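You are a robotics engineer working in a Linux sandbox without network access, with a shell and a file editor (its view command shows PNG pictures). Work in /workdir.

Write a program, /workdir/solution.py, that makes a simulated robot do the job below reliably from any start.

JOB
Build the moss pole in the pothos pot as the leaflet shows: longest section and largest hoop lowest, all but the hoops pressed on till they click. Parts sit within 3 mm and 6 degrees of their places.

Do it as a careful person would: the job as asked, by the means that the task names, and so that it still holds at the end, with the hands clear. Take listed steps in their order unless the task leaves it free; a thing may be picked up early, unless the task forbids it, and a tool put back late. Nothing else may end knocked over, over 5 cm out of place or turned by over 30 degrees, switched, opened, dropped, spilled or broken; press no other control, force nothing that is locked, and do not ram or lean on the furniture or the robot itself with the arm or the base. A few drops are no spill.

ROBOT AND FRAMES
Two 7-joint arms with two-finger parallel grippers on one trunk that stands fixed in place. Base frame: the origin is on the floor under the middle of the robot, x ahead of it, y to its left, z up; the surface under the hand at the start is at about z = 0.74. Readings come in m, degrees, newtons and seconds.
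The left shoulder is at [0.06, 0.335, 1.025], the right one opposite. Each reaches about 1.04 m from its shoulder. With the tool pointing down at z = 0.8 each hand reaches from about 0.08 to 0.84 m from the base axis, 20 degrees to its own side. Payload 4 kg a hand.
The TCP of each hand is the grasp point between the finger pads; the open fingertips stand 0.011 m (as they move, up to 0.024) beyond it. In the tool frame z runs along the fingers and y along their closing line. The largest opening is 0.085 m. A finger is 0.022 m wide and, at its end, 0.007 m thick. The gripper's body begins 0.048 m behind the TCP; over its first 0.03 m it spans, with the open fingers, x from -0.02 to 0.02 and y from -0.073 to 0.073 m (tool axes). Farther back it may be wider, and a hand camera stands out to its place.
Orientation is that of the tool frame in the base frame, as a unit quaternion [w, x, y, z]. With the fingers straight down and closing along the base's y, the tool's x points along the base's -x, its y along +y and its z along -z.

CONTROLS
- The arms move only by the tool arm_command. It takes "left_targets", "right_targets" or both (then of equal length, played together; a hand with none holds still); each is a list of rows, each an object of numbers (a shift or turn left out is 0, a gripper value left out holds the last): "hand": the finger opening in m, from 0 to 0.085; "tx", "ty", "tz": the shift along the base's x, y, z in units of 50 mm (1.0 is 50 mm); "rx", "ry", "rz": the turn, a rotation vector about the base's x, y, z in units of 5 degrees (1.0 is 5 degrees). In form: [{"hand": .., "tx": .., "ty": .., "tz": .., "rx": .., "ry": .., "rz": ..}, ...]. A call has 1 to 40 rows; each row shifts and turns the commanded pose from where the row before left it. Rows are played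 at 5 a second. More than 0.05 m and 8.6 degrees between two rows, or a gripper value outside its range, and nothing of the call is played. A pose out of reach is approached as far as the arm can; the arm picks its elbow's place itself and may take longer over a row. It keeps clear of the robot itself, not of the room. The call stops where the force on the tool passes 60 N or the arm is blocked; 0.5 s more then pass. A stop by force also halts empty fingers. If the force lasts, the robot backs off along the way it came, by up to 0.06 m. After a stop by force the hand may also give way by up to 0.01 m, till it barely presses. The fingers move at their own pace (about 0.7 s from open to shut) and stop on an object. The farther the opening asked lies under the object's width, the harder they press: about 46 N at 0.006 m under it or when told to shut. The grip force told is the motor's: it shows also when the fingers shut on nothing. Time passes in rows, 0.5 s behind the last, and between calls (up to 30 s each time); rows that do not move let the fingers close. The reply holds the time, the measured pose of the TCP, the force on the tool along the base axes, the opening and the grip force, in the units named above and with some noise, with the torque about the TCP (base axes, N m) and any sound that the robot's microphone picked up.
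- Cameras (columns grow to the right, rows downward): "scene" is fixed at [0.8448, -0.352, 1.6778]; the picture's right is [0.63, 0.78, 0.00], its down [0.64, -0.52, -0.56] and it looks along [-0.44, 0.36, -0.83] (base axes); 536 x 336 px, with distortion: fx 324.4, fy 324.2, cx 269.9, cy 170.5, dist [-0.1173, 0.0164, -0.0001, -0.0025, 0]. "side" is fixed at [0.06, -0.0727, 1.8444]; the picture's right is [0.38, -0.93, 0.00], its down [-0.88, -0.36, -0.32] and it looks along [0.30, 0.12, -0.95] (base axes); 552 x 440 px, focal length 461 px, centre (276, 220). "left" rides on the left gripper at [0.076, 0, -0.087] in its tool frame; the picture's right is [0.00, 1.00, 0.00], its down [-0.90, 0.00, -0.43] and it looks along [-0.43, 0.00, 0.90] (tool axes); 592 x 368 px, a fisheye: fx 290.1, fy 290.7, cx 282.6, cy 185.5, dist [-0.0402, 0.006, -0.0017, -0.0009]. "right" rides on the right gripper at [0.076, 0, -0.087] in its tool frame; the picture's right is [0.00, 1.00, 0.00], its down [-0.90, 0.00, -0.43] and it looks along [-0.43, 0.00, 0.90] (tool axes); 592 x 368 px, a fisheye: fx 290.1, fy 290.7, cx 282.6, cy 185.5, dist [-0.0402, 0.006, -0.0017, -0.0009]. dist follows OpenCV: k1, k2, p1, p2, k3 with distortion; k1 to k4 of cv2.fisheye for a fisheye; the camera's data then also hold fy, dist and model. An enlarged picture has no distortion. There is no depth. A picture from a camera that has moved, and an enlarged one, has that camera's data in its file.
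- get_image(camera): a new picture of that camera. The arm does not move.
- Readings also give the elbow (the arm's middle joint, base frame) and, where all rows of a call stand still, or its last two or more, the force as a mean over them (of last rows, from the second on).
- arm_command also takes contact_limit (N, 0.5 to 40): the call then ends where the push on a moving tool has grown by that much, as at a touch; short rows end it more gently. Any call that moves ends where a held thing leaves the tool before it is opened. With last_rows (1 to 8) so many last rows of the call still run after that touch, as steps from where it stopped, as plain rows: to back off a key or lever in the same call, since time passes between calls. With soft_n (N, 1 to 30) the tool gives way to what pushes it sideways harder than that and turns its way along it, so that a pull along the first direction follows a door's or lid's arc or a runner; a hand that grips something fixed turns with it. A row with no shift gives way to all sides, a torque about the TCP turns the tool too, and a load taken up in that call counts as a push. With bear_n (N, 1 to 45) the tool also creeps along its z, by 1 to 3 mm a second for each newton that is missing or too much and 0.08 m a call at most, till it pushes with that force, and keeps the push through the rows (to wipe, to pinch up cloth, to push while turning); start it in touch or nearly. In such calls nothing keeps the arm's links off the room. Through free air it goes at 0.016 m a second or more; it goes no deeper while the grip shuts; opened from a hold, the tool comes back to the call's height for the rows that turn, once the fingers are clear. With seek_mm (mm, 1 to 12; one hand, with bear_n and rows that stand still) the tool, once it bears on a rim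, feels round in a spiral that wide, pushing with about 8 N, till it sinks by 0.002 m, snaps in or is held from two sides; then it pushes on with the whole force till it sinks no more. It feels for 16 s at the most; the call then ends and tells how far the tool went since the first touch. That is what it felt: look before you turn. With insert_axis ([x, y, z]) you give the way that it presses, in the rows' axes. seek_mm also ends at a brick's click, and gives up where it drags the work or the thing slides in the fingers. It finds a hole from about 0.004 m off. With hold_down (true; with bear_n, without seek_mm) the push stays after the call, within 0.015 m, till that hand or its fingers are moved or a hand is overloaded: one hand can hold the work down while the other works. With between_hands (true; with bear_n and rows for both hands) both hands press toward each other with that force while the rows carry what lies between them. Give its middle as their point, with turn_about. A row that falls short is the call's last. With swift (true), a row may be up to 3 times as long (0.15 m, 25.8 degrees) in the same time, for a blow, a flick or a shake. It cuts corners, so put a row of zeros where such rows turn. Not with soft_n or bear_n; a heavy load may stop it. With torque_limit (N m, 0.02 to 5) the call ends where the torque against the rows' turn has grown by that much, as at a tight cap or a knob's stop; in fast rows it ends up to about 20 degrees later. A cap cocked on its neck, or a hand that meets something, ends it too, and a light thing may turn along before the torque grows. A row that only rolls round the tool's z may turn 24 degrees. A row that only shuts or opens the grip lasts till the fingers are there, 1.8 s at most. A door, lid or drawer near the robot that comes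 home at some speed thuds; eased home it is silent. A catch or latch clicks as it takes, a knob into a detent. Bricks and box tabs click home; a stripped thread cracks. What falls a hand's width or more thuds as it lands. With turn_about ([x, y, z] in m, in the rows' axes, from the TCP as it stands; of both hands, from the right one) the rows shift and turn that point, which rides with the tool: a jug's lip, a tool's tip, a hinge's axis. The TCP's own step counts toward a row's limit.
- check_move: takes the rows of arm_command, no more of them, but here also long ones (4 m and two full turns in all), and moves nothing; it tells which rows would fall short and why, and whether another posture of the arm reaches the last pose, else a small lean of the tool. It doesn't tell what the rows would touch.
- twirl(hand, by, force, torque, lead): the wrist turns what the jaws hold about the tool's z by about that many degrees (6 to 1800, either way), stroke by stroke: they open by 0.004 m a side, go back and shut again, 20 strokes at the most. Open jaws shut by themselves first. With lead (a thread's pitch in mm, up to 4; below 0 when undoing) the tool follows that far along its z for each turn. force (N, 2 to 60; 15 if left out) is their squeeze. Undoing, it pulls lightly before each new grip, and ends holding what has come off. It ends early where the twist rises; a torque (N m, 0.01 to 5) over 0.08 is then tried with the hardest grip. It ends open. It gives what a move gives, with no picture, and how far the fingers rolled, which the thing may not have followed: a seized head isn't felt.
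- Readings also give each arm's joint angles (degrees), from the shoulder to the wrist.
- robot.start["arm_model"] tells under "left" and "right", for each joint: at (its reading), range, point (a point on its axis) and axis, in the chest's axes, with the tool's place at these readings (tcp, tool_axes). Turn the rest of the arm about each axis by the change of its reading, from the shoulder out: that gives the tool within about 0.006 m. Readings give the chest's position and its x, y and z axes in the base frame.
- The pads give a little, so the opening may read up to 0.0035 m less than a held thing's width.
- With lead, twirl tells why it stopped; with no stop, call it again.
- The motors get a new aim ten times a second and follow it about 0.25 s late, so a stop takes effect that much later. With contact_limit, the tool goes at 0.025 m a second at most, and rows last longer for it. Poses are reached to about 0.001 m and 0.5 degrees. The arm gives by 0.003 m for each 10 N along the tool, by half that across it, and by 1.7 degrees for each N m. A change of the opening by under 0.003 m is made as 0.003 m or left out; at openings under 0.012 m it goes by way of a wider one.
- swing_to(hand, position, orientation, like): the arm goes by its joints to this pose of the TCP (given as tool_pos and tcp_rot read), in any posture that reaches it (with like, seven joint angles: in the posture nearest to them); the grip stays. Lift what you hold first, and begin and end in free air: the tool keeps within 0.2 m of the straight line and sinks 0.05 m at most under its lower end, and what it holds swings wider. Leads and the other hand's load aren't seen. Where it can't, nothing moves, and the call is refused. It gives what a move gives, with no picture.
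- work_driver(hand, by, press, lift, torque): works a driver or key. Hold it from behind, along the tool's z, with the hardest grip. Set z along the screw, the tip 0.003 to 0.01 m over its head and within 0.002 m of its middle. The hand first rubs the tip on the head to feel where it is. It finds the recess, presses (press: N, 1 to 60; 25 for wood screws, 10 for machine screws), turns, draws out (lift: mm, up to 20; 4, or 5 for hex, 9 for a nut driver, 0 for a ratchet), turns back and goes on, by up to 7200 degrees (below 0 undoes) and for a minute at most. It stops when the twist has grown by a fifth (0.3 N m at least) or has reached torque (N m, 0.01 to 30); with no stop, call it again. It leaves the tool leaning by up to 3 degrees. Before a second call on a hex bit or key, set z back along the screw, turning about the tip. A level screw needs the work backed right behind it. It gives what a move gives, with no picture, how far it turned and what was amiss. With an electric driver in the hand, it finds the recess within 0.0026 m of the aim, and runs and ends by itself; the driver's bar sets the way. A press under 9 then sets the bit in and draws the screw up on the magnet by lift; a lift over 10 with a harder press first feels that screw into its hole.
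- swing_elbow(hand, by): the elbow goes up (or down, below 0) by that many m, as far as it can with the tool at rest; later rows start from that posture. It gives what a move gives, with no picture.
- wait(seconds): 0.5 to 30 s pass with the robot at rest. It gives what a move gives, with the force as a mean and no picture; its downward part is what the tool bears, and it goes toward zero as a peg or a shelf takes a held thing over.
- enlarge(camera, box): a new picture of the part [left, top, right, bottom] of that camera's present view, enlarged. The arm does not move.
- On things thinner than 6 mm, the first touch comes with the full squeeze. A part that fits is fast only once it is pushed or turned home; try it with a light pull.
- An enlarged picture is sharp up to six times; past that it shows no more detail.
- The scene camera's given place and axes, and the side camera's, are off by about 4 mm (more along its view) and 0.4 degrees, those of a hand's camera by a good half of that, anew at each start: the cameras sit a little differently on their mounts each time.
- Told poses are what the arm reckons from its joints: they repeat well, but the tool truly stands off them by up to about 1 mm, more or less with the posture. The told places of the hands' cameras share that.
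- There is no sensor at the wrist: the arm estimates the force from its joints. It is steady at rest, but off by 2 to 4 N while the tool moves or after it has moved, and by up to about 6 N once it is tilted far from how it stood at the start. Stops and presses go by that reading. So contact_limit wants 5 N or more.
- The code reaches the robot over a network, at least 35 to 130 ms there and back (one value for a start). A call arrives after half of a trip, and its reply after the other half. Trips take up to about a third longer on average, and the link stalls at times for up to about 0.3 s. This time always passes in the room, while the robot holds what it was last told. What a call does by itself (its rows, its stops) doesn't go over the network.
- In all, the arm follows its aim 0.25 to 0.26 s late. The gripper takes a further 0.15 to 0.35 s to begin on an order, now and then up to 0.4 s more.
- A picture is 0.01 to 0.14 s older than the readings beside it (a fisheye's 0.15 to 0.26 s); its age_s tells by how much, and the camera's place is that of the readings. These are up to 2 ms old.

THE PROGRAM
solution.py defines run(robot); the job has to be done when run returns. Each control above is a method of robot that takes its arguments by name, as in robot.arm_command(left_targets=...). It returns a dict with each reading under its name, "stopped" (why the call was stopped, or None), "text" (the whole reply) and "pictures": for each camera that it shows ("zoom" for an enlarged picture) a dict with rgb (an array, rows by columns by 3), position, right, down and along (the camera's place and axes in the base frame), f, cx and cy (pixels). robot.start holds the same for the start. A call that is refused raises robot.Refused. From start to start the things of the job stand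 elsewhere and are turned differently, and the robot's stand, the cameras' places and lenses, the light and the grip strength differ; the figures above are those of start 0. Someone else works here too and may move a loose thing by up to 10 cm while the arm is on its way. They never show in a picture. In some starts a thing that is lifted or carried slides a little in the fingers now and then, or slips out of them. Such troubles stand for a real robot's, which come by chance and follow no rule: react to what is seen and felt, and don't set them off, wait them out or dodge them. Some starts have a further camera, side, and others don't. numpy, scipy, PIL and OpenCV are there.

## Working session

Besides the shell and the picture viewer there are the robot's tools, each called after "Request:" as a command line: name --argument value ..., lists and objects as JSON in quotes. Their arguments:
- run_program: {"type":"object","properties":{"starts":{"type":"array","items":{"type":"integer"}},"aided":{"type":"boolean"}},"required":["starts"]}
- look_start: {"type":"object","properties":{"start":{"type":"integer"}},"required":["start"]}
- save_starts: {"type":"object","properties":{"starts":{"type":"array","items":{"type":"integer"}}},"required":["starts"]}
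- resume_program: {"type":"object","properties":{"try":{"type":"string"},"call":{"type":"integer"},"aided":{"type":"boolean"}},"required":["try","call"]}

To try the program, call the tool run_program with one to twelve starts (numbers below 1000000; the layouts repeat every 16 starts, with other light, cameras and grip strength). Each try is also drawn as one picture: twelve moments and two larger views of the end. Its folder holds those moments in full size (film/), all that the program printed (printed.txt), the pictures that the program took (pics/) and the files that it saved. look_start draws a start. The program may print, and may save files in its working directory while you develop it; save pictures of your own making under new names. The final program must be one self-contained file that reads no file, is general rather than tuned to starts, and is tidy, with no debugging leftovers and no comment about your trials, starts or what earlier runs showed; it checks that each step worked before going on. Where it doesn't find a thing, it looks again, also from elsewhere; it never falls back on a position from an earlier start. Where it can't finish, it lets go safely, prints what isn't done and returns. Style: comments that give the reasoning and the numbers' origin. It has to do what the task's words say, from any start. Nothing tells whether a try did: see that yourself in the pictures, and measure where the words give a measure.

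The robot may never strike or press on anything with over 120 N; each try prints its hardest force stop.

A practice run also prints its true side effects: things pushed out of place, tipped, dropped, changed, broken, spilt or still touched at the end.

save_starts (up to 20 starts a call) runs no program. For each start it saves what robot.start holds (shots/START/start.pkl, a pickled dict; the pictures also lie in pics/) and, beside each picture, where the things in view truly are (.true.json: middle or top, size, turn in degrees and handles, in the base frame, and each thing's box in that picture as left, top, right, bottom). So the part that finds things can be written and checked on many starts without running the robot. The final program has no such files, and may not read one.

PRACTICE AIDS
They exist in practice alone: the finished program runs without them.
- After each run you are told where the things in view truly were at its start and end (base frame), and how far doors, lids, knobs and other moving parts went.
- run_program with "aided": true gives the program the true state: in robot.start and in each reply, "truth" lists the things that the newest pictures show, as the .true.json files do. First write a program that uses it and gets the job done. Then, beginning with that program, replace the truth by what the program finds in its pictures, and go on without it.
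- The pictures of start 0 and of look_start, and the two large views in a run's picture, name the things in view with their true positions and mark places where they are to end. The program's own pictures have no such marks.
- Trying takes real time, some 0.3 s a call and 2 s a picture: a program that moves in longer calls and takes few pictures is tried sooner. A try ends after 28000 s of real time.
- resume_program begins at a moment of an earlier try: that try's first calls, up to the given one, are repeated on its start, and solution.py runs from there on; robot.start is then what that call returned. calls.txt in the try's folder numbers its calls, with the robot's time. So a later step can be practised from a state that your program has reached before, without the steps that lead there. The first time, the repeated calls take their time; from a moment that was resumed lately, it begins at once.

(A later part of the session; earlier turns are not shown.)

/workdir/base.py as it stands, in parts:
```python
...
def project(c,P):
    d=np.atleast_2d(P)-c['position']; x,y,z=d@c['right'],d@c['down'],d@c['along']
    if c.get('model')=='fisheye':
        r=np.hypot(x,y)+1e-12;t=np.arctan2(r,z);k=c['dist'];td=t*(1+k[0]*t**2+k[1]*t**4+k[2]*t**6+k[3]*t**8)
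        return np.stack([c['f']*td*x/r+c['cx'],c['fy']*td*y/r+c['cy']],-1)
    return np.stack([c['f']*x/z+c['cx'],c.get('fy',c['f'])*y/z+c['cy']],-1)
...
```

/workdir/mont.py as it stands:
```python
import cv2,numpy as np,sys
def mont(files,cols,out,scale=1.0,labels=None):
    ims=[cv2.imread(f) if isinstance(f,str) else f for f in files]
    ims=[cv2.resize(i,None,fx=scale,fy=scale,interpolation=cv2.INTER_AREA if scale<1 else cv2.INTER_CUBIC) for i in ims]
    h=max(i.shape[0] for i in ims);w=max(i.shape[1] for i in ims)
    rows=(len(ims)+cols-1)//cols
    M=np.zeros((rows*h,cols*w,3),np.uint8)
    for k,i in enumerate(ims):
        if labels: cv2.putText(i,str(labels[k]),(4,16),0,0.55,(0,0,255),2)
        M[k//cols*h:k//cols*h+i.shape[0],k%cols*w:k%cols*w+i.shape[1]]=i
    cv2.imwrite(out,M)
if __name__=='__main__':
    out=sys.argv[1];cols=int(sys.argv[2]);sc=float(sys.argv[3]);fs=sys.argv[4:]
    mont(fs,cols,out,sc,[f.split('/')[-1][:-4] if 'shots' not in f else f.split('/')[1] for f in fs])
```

```bash
cd /workdir; cat lst.py; ls runs; ls runs/012_start0 | head -30; cat shots/0/pics/*left*.true.json | head -c 3000
```

```text
import json,glob,pickle
for s in range(16):
    th={}
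    for f in glob.glob(f'shots/{s}/pics/*.true.json'):
        d=json.load(open(f))
        for t in d['things']: th[t['name']]=t
    st=pickle.load(open(f'shots/{s}/start.pkl','rb'))
    print('==',s,list(st['pictures']),st['left_tool_pos'],st['right_tool_pos'],st['chest position'])
    for k in sorted(th):
        t=th[k];print('  ',k,t['centre'],t['size'],t['yaw'],t['tilt'],t['foot_top_z'],{a:b for a,b in t.items() if a not in('name','centre','size','yaw','tilt','foot_top_z','box')} or '')
print(st.keys()); print(st['text']); print(st['arm_model'])
002_start0
003_start0
004_start0
005_start0
006_start0
007_start0
008_start0
009_start0
010_start0
011_start0
012_start0
012_start11
012_start15
012_start3
012_start4
012_start5
calls.txt
data.pkl
film
film.png
pics
printed.txt
solution.py
{"time_s": 0.0, "things": [{"name": "potted pothos", "centre": [0.342, 0.034, 0.815], "size": [0.211, 0.192, 0.15], "yaw": 5.0, "tilt": 0, "foot_top_z": [0.74, 0.89], "box": [69, -46, 245, 158]}, {"name": "large hoop", "centre": [0.479, -0.208, 0.756], "size": [0.123, 0.123, 0.015], "yaw": -93.0, "tilt": 0, "foot_top_z": [0.748, 0.763], "box": [52, 119, 102, 186]}, {"name": "medium hoop", "centre": [0.472, -0.346, 0.756], "size": [0.107, 0.107, 0.015], "yaw": -93.0, "tilt": 0, "foot_top_z": [0.748, 0.763], "box": [18, 127, 51, 179]}, {"name": "small hoop", "centre": [0.319, -0.163, 0.756], "size": [0.091, 0.091, 0.015], "yaw": -127.0, "tilt": 0, "foot_top_z": [0.748, 0.763], "box": [56, 31, 106, 96]}, {"name": "black stake", "centre": [0.533, 0.449, 0.763], "size": [0.046, 0.046, 0.069], "yaw": -15.0, "tilt": 58, "foot_top_z": [0.721, 0.804], "box": [435, 167, 460, 199]}, {"name": "long coir section", "centre": [0.451, 0.391, 0.772], "size": [0.045, 0.045, 0.11], "yaw": 144.0, "tilt": 90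, "foot_top_z": [0.74, 0.803], "box": [393, 102, 452, 164]}, {"name": "medium coir section", "centre": [0.385, 0.443, 0.772], "size": [0.045, 0.045, 0.092], "yaw": 29.0, "tilt": 90, "foot_top_z": [0.741, 0.802], "box": [426, 75, 488, 129]}, {"name": "short coir section", "centre": [0.367, 0.256, 0.772], "size": [0.045, 0.045, 0.074], "yaw": -83.0, "tilt": 90, "foot_top_z": [0.741, 0.802], "box": [324, 44, 365, 103]}, {"name": "white drip cup", "centre": [0.345, -0.34, 0.775], "size": [0.049, 0.049, 0.052], "yaw": -119.0, "tilt": 0, "foot_top_z": [0.749, 0.801], "box": [-2, 79, 33, 118]}, {"name": "yellow lid", "centre": [0.236, -0.271, 0.754], "size": [0.056, 0.056, 0.015], "yaw": 155.0, "tilt": 14, "foot_top_z": [0.738, 0.771], "box": [24, 13, 57, 57]}, {"name": "right pole parts board", "centre": [0.406, -0.265, 0.744], "size": [0.3, 0.32, 0.009], "yaw": -93.0, "tilt": 0, "foot_top_z": [0.74, 0.749], "box": [-12, 1, 145, 201]}, {"name": "left pole parts board", "centre": [0.378, 0.348, 0.768], "size": [0.3, 0.32, 0.057], "yaw": -93.0, "tilt": 0, "foot_top_z": [0.74, 0.797], "box": [291, -33, 513, 187]}, {"name": "pole leaflet", "centre": [0.721, -0.022, 0.873], "size": [0.42, 0.193, 0.265], "yaw": -97.0, "tilt": 0, "foot_top_z": [0.74, 1.005], "box": [38, 207, 296, 409]}]}
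```

```bash
cd /workdir; cat > dat.py <<'E'
import pickle,cv2,numpy as np,glob
def load(path):
    data,T=pickle.load(open(path,'rb'));out=[]
    for tag,h,c,pr,w,tr in data:
        c=dict(c);c['rgb']=cv2.imdecode(c['rgb'],1)
        for k in('position','right','down','along'):c[k]=np.array(c[k],float)
        out.append((tag,h,c,pr,w,tr))
    return out,T
E
python3 -c "
from dat import *;from mont import mont
d,T=load('runs/012_start4/data.pkl')
print({k:v for k,v in d[0][2].items() if k!='rgb'});print({k:v for k,v in d[13][2].items() if k!='rgb'})
mont([x[2]['rgb'][...,::-1].copy() for x in d if x[0]=='survey'],3,'v/a.png',1)
mont([x[2]['rgb'][...,::-1].copy() for x in d if x[0]!='survey'],7,'v/b.png',0.45)
"
```

```text
{'position': array([0.5802, 0.3287, 1.1996]), 'right': array([ 8.0e-04, -1.0e+00, -1.6e-03]), 'down': array([-1.0e+00, -8.0e-04,  2.2e-03]), 'along': array([-0.0022,  0.0016, -1.    ]), 'f': 290.1, 'cx': 282.6, 'cy': 185.5, 'fy': 290.7, 'dist': array([-0.0402,  0.006 , -0.0017, -0.0009]), 'model': 'fisheye', 'age_s': 0.215}
{'position': array([ 0.5743, -0.035 ,  1.0868]), 'right': array([ 4.218e-01, -9.066e-01,  6.000e-04]), 'down': array([-0.9066, -0.4218, -0.0013]), 'along': array([ 0.0015, -0.    , -1.    ]), 'f': 138.0, 'cx': 295.8, 'cy': 295.8, 'age_s': 0.181}
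```

View /workdir/v/a.png

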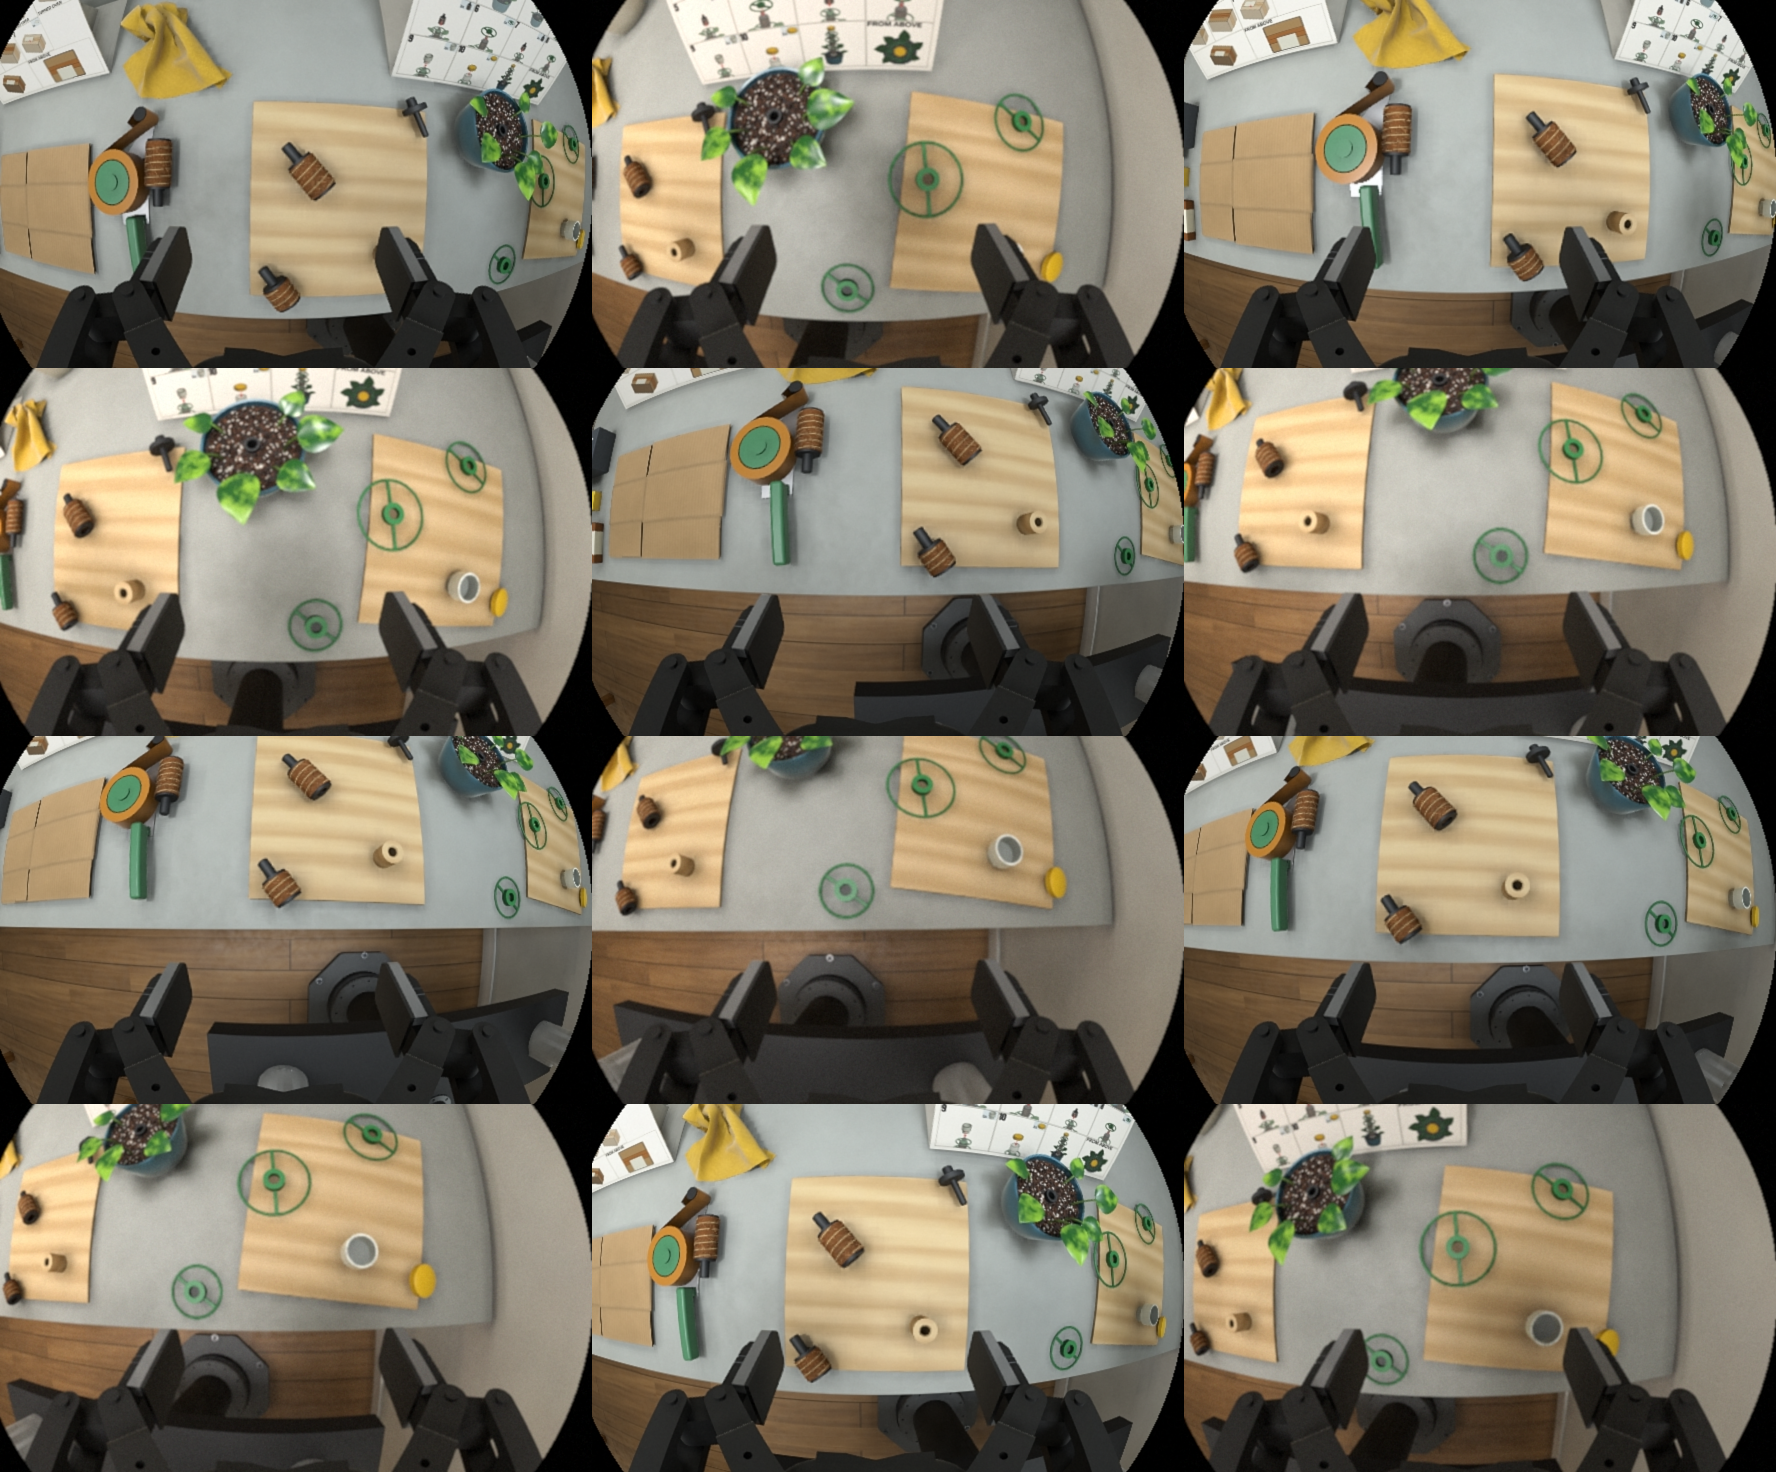

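View /workdir/v/b.png

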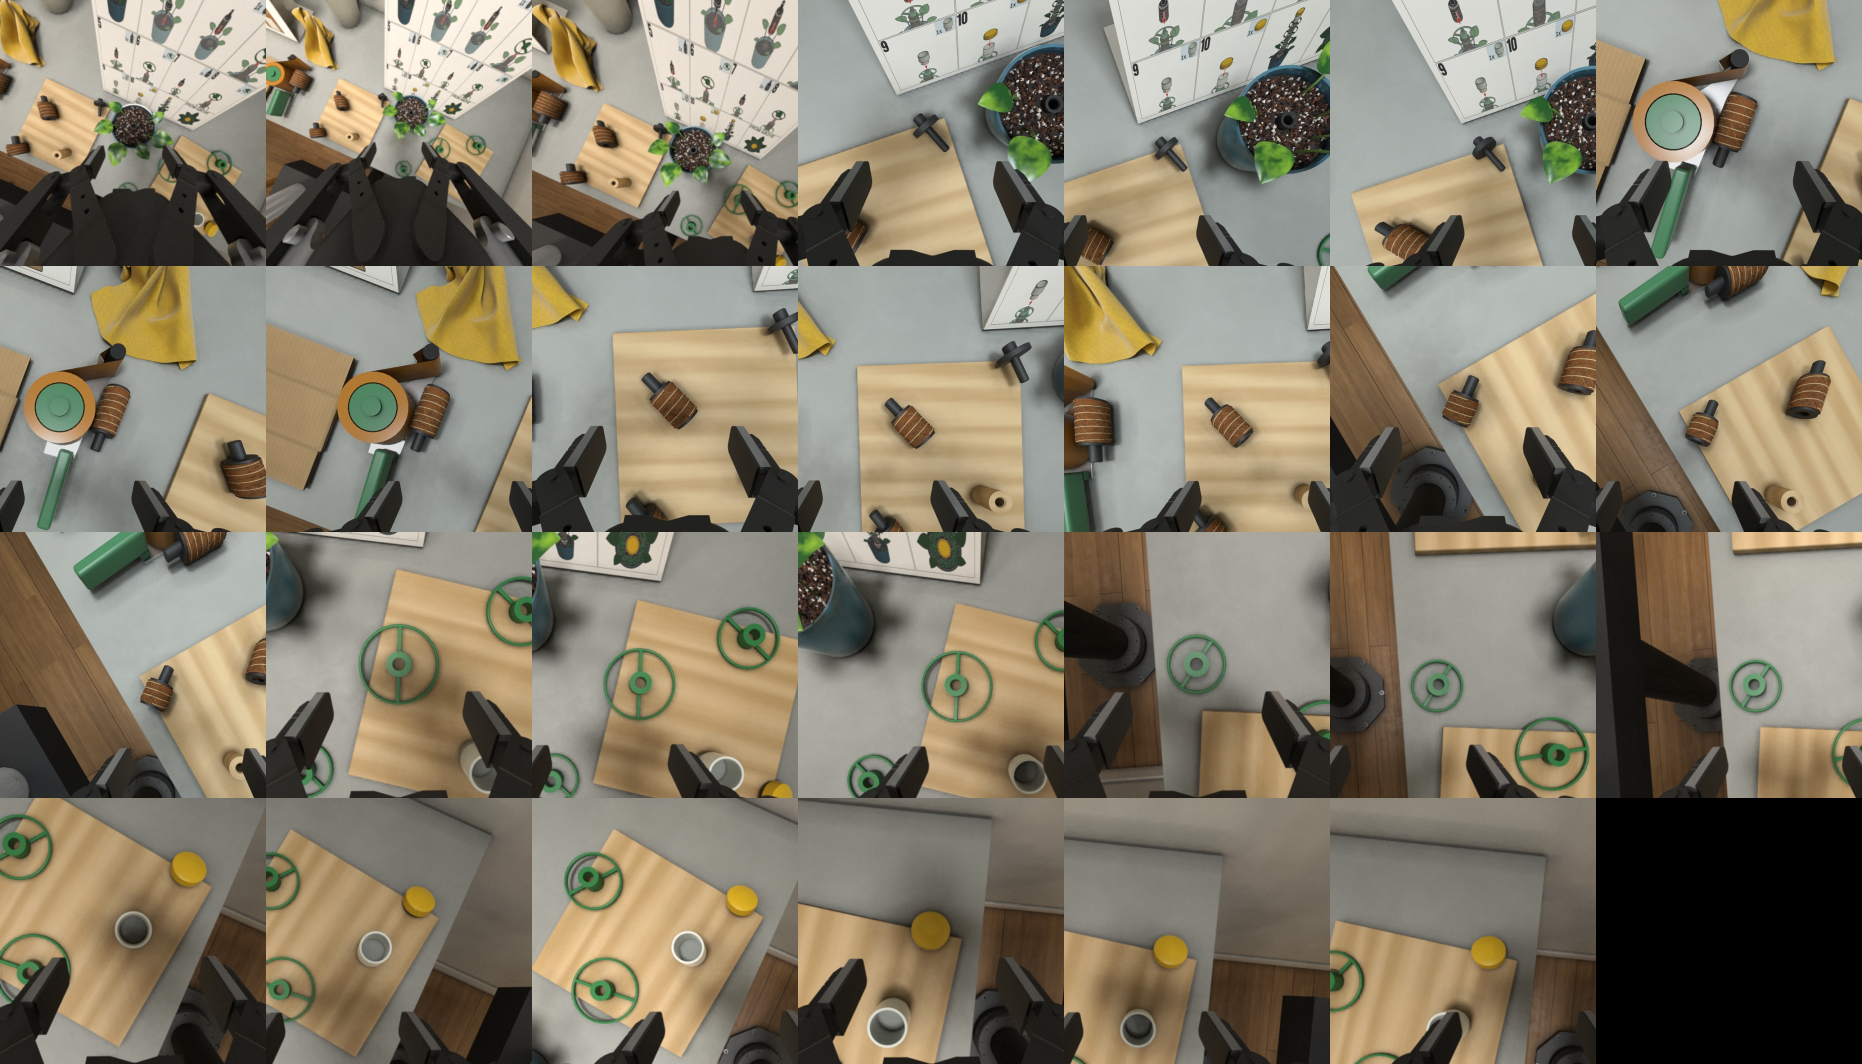

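```bash
cd /workdir; python3 -c "
from dat import *;from mont import mont
ims=[]
for s in (0,3,5,11,15):
    d,T=load(f'runs/012_start{s}/data.pkl')
    ims+=[d[i][2]['rgb'][...,::-1].copy() for i in (2,3,10)]
mont(ims,3,'v/a.png',1)
"; python3 mont.py v/b.png 4 0.85 $(for s in $(seq 0 15); do echo shots/$s/pics/*scene.png; done)
```

```text
(no output)
```

View /workdir/v/a.png

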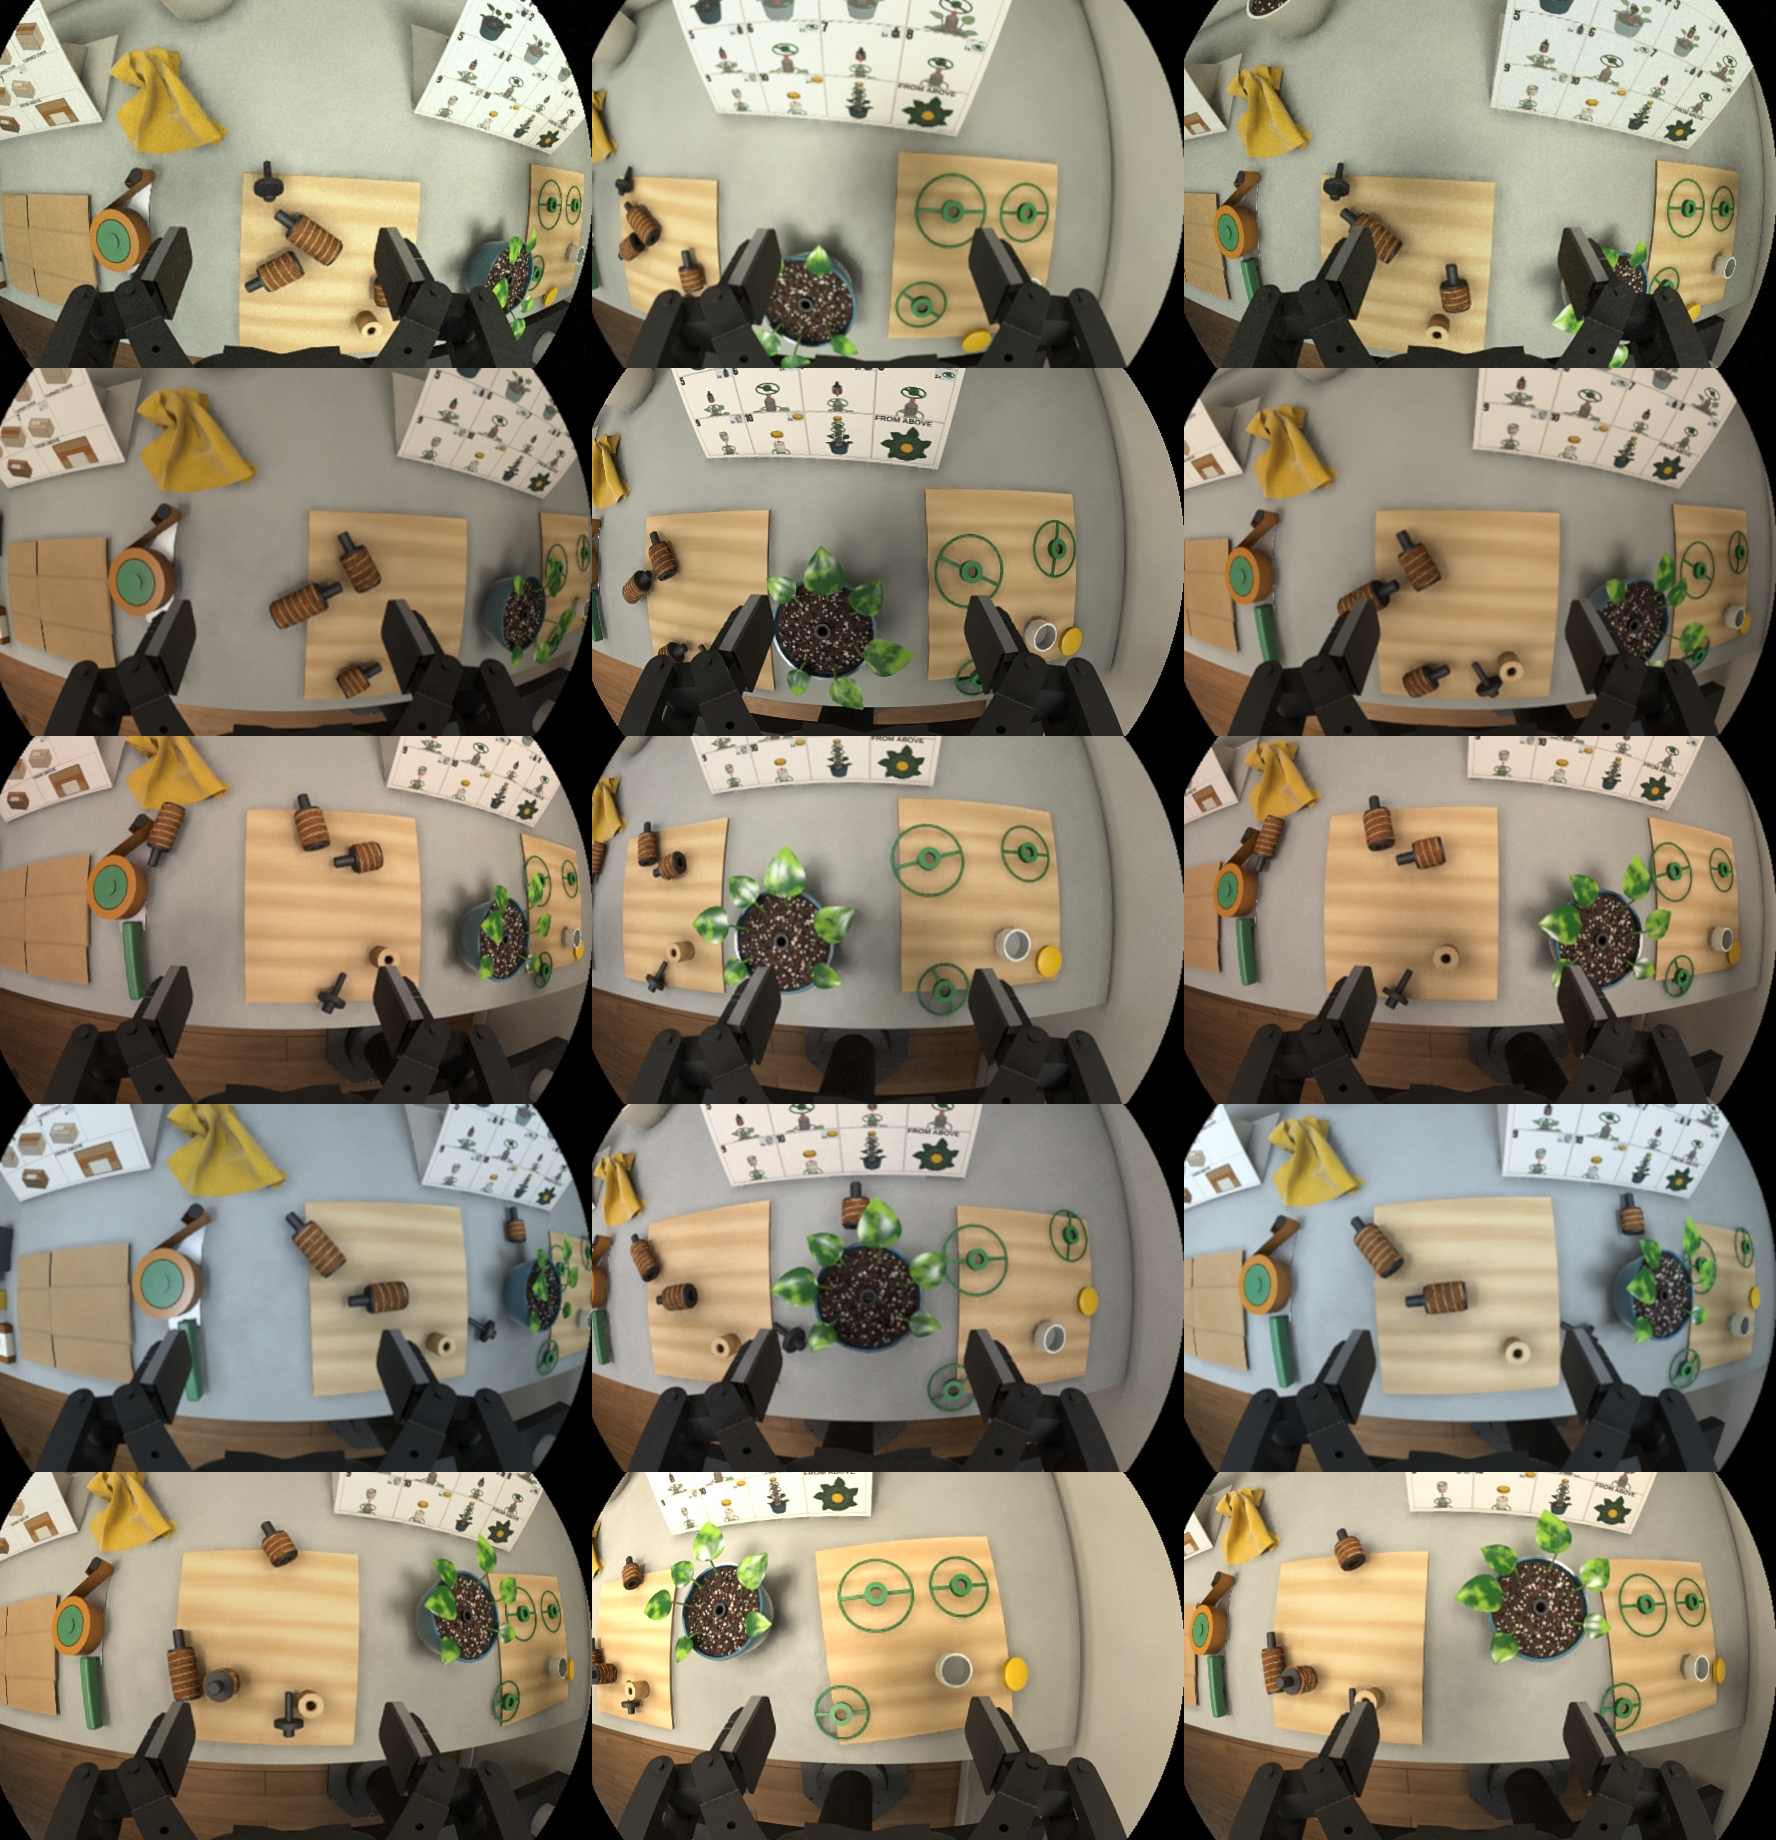

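View /workdir/v/b.png

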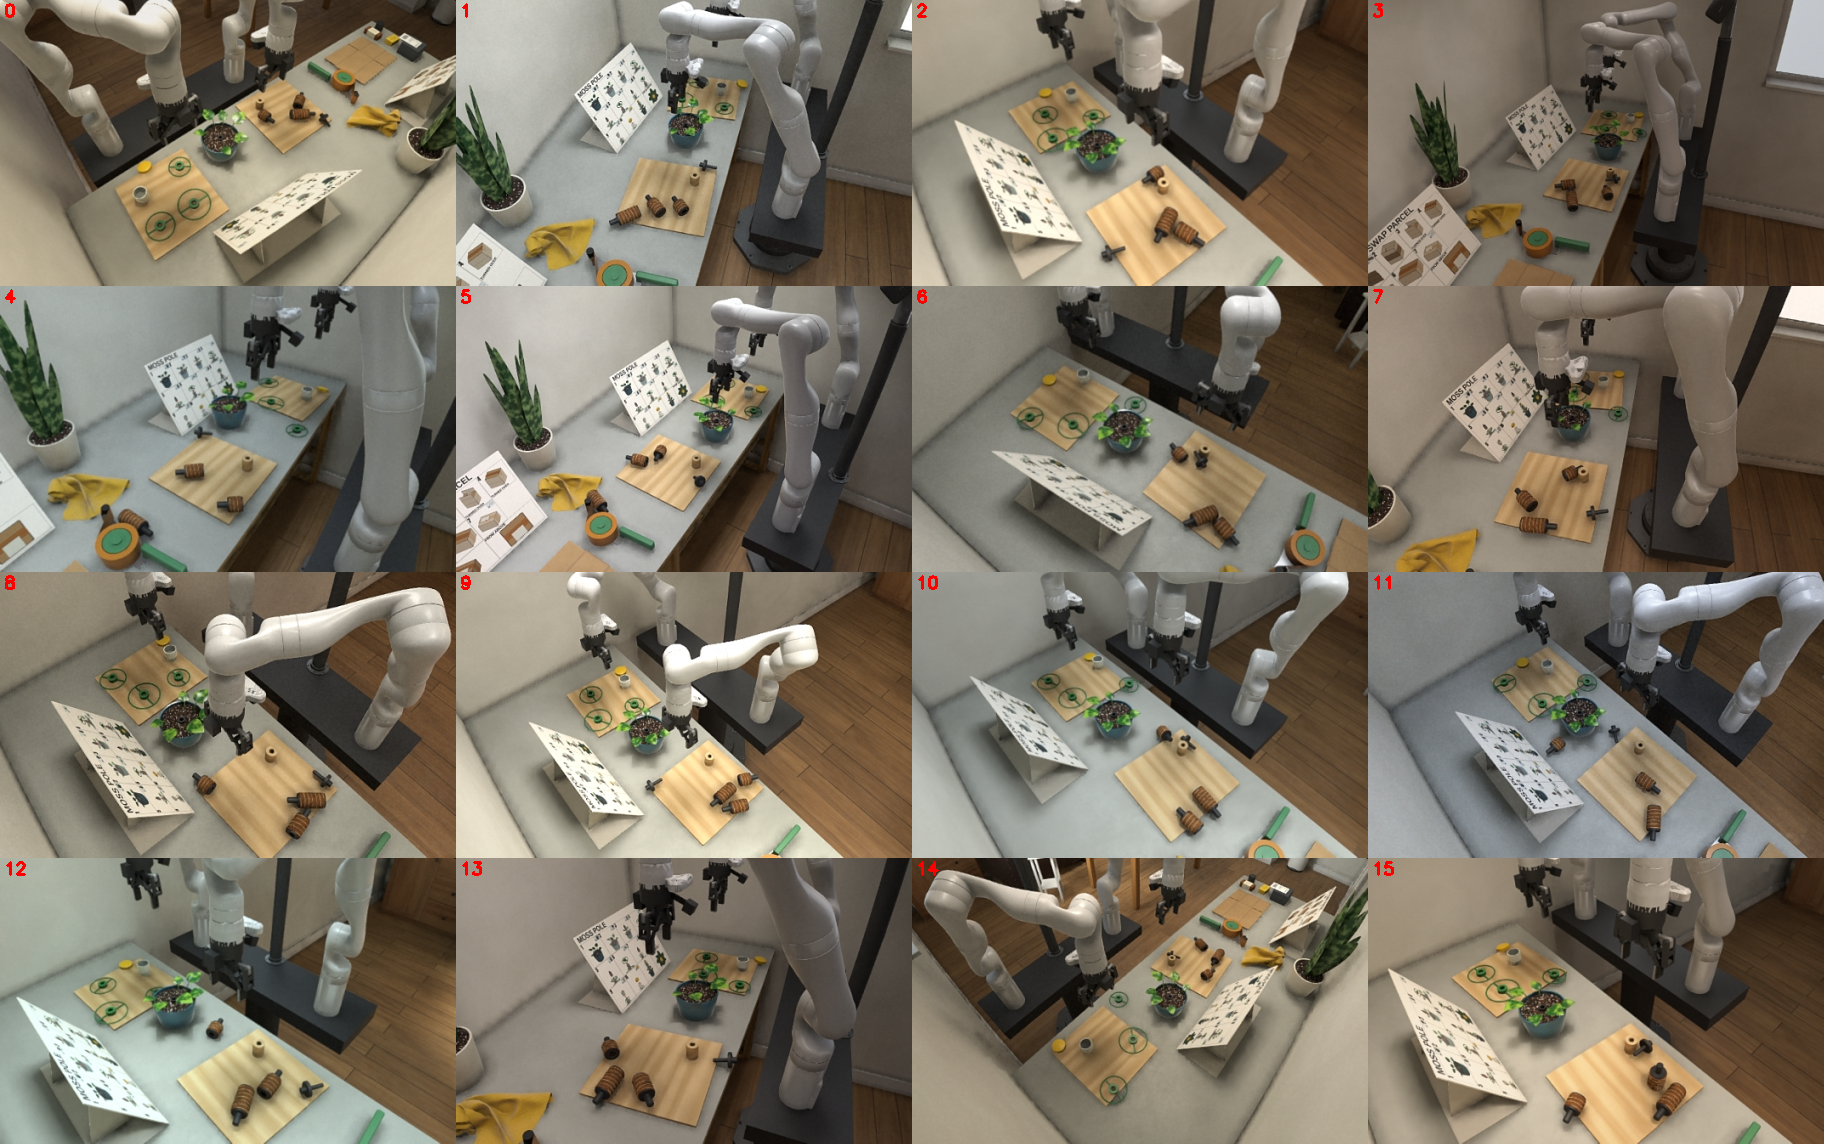

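```bash
cd /workdir; for r in 004 006 008 011; do echo $r $(ls runs/${r}_start0/pics/*.png | xargs -n1 basename); done; python3 mont.py v/a.png 6 0.5 runs/011_start0/pics/*zoom.png runs/008_start0/pics/*zoom.png runs/006_start0/pics/*zoom.png; python3 -c "
import cv2;print(cv2.imread('v/a.png').shape)"
```

```text
004 000_left.png 000_right.png 000_scene.png 000_side.png 004_zoom.png 006_zoom.png 008_zoom.png 011_zoom.png 013_zoom.png 015_zoom.png 018_zoom.png 020_zoom.png 022_zoom.png 023_left.png 027_zoom.png 029_zoom.png 032_zoom.png 034_zoom.png 036_zoom.png 039_zoom.png 042_zoom.png 045_zoom.png 046_right.png
006 000_left.png 000_right.png 000_scene.png 000_side.png 006_zoom.png 011_side.png 012_zoom.png 017_side.png 018_zoom.png 019_zoom.png 035_side.png 040_side.png 041_zoom.png
008 073_zoom.png 078_side.png 079_zoom.png 084_side.png 085_zoom.png 086_zoom.png 087_zoom.png
011 170_zoom.png 171_zoom.png 173_zoom.png 216_zoom.png 218_side.png 220_side.png 222_zoom.png 230_zoom.png 231_zoom.png 233_zoom.png 276_side.png 285_side.png 287_zoom.png 295_zoom.png 296_zoom.png 297_side.png 299_zoom.png
(1184, 1776, 3)
```

View /workdir/v/a.png

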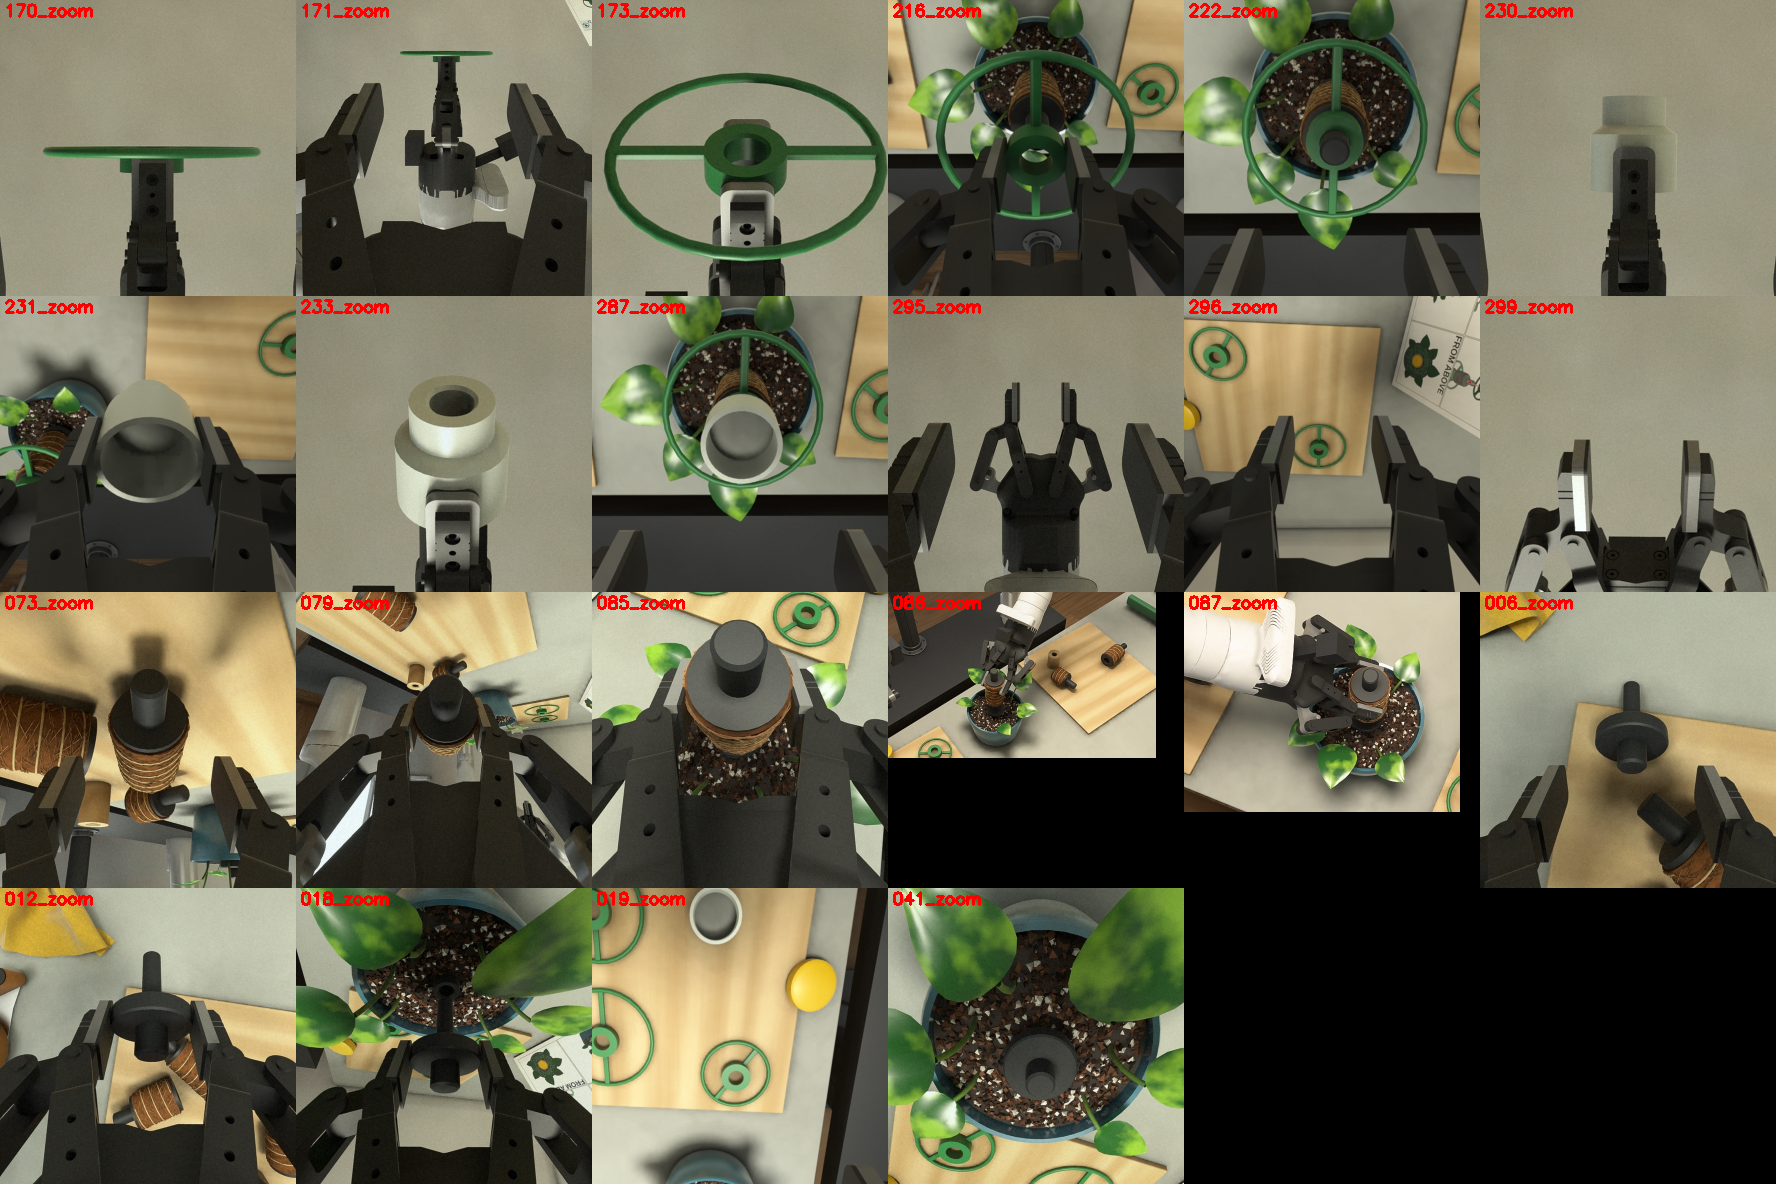

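```bash
cd /workdir; cat > t1.py <<'E'
from dat import *;from base import project;from mont import mont
import numpy as np
np.set_printoptions(precision=2,suppress=True,linewidth=200)
def grey(ims):
    px=np.concatenate([cv2.blur(i,(5,5))[20:220:4,80:500:4].reshape(-1,3) for i in ims]).astype(float)+4
    px=px[(px.min(1)>60)&(px.max(1)<245)]
    ch=np.log(px[:,[0,2]]/px[:,[1]]);m=np.zeros(2)
    for r in(0.3,0.2,0.1,0.05,0.05):
        k=np.linalg.norm(ch-m,axis=1)<r;m=np.median(ch[k],0)
    return np.median(px[k],0)-4
pts={}
for s in (0,3,4,5,11,15):
    d,T=load(f'runs/012_start{s}/data.pkl')
    for h in('left','right'):
        V=[x[2] for x in d if x[0]=='survey' and x[1]==h]
        g=grey([v['rgb'] for v in V]);print(s,h,g,[int(grey([v['rgb']])[1]) for v in V],[int(grey([x[2]['rgb']])[1]) for x in d if x[0]!='survey' and x[1]==h][::3])
        def samp(name,P):
            for v in V:
                u=project(v,np.array(P));im=cv2.GaussianBlur(v['rgb'],(0,0),0.8).astype(float)
                for a,b in u:
                    if 60<a<520 and 0<b<220:
                        c=(im[int(b+.5),int(a+.5)]/g)+0.05;pts.setdefault(name,[]).append([np.log(c[0]/c[1]),np.log(c[1]/c[2]),c.max()-0.05])
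        a=np.linspace(0,6.28,24);C=np.stack([np.cos(a),np.sin(a),0*a],1)
        for n,t in T.items():
            c=np.array(t['centre'])
            if 'coir' in n and t['tilt']>50:samp('coir',c+C*0.006+[0,0,0.02])
            if 'hoop' in n and t['tilt']<3:samp('hub',c+C*0.014+[0,0,0.007]);samp('ring',c+C*(t['size'][0]/2-0.0035)-[0,0,0.005])
            if 'lid' in n:samp('lid',c+C*0.015+[0,0,0.007])
            if 'cup' in n:samp('cup',c+C*0.023+[0,0,0.026]);samp('cupin',c+C*0.01+[0,0,0.01])
            if 'stake' in n:samp('stake',c+C*0.002)
            if 'right pole parts board' in n:samp('board',c+C*0.1+[0,0,0.004])
            if 'pothos' in n and s==0:samp('rim',np.array([0.3518,0.0139,0.826])+C*0.0725);samp('soil',np.array([0.3518,0.0139,0.817])+C*0.03)
for n,v in pts.items():print(n,len(v),np.percentile(v,[5,25,50,75,95],axis=0).T.ravel())
E
python3 t1.py; python3 -c "
from dat import *;from mont import mont
ims=[]
for s in (0,11,15):
    d,T=load(f'runs/012_start{s}/data.pkl')
    print([(x[0][:6],int(x[2]['f'])) for x in d[12::3]])
"; cp runs/004_start0/pics/027_zoom.png v/a.png;  python3 mont.py v/a.png 3 1 runs/004_start0/pics/0{04,18,20,27,36,42}_zoom.png
```

```text
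0 left [186. 189. 167.] [182, 196, 199, 194, 189, 181] [168, 213, 193, 192, 224]
0 right [175. 174. 154.] [163, 190, 191, 171, 174, 167] [191, 210, 165, 155]
3 left [157. 150. 136.] [153, 142, 162, 140, 164, 151] [141, 155, 155, 149]
3 right [139. 136. 124.] [130, 151, 143, 131, 126, 136] [176, 149, 119, 106, 103]
4 left [167. 173. 168.] [171, 188, 164, 177, 162, 184] [186, 174, 175, 183]
4 right [165. 164. 154.] [161, 172, 182, 164, 158, 143] [209, 155, 162, 123, 121]
5 left [175. 162. 149.] [176, 161, 156, 161, 157, 164] [190, 163, 144, 152, 166]
5 right [158. 153. 142.] [164, 165, 166, 139, 140, 148] [171, 166, 136, 134]
11 left [159. 173. 180.] [163, 170, 182, 180, 166, 183] [169, 190, 166]
11 right [143. 141. 137.] [145, 161, 149, 131, 128, 125] [205, 201, 149, 140, 127, 130]
15 left [194. 186. 164.] [210, 179, 201, 187, 170, 183] [169, 185, 184, 201, 197]
15 right [179. 169. 145.] [182, 180, 172, 166, 152, 172] [174, 180, 147, 147]
rim 77 [-0.42 -0.29 -0.23 -0.18 -0.09 -0.12 -0.09 -0.05  0.34  0.88  0.43  0.6   0.72  0.86  1.12]
soil 85 [-0.32  0.11  0.16  0.2   0.24  0.02  0.06  0.09  0.13  0.82  0.31  0.41  0.5   0.58  0.92]
hub 2399 [-0.61 -0.54 -0.41 -0.26 -0.04  0.19  0.33  0.39  0.44  0.53  0.52  0.69  0.79  0.89  1.03]
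ring 2443 [-0.29 -0.14 -0.05  0.04  0.12  0.08  0.23  0.3   0.36  0.43  0.6   0.7   0.8   0.93  1.19]
stake 792 [-0.23 -0.02  0.01  0.04  0.12 -0.06 -0.03 -0.01  0.05  0.68  0.23  0.29  0.35  0.45  0.73]
coir 2182 [0.1  0.28 0.33 0.38 0.42 0.12 0.32 0.37 0.42 0.48 0.55 0.71 0.79 0.87 0.98]
board 840 [-0.32  0.09  0.15  0.16  0.18  0.16  0.23  0.26  0.29  0.41  0.67  0.96  1.14  1.25  1.39]
cup 524 [-0.02 -0.01  0.01  0.05  0.13 -0.02  0.01  0.03  0.07  0.2   0.7   0.92  1.08  1.24  1.39]
cupin 548 [-0.03 -0.02 -0.02 -0.01 -0.   -0.03 -0.01 -0.01  0.    0.03  0.48  0.75  0.84  0.99  1.3 ]
lid 439 [0.17 0.19 0.2  0.21 0.21 0.77 1.14 1.27 1.34 1.4  1.08 1.21 1.28 1.35 1.42]
[('potted', 175), ('black ', 400), ('long c', 401), ('medium', 400), ('short ', 402), ('large ', 401), ('small ', 400), ('white ', 400), ('yellow', 397)]
[('potted', 178), ('black ', 401), ('long c', 400), ('medium', 400), ('short ', 402), ('large ', 401), ('small ', 401), ('white ', 400), ('yellow', 402)]
[('potted', 177), ('black ', 398), ('long c', 405), ('medium', 402), ('short ', 402), ('large ', 401), ('small ', 403), ('white ', 400), ('yellow', 403)]
```

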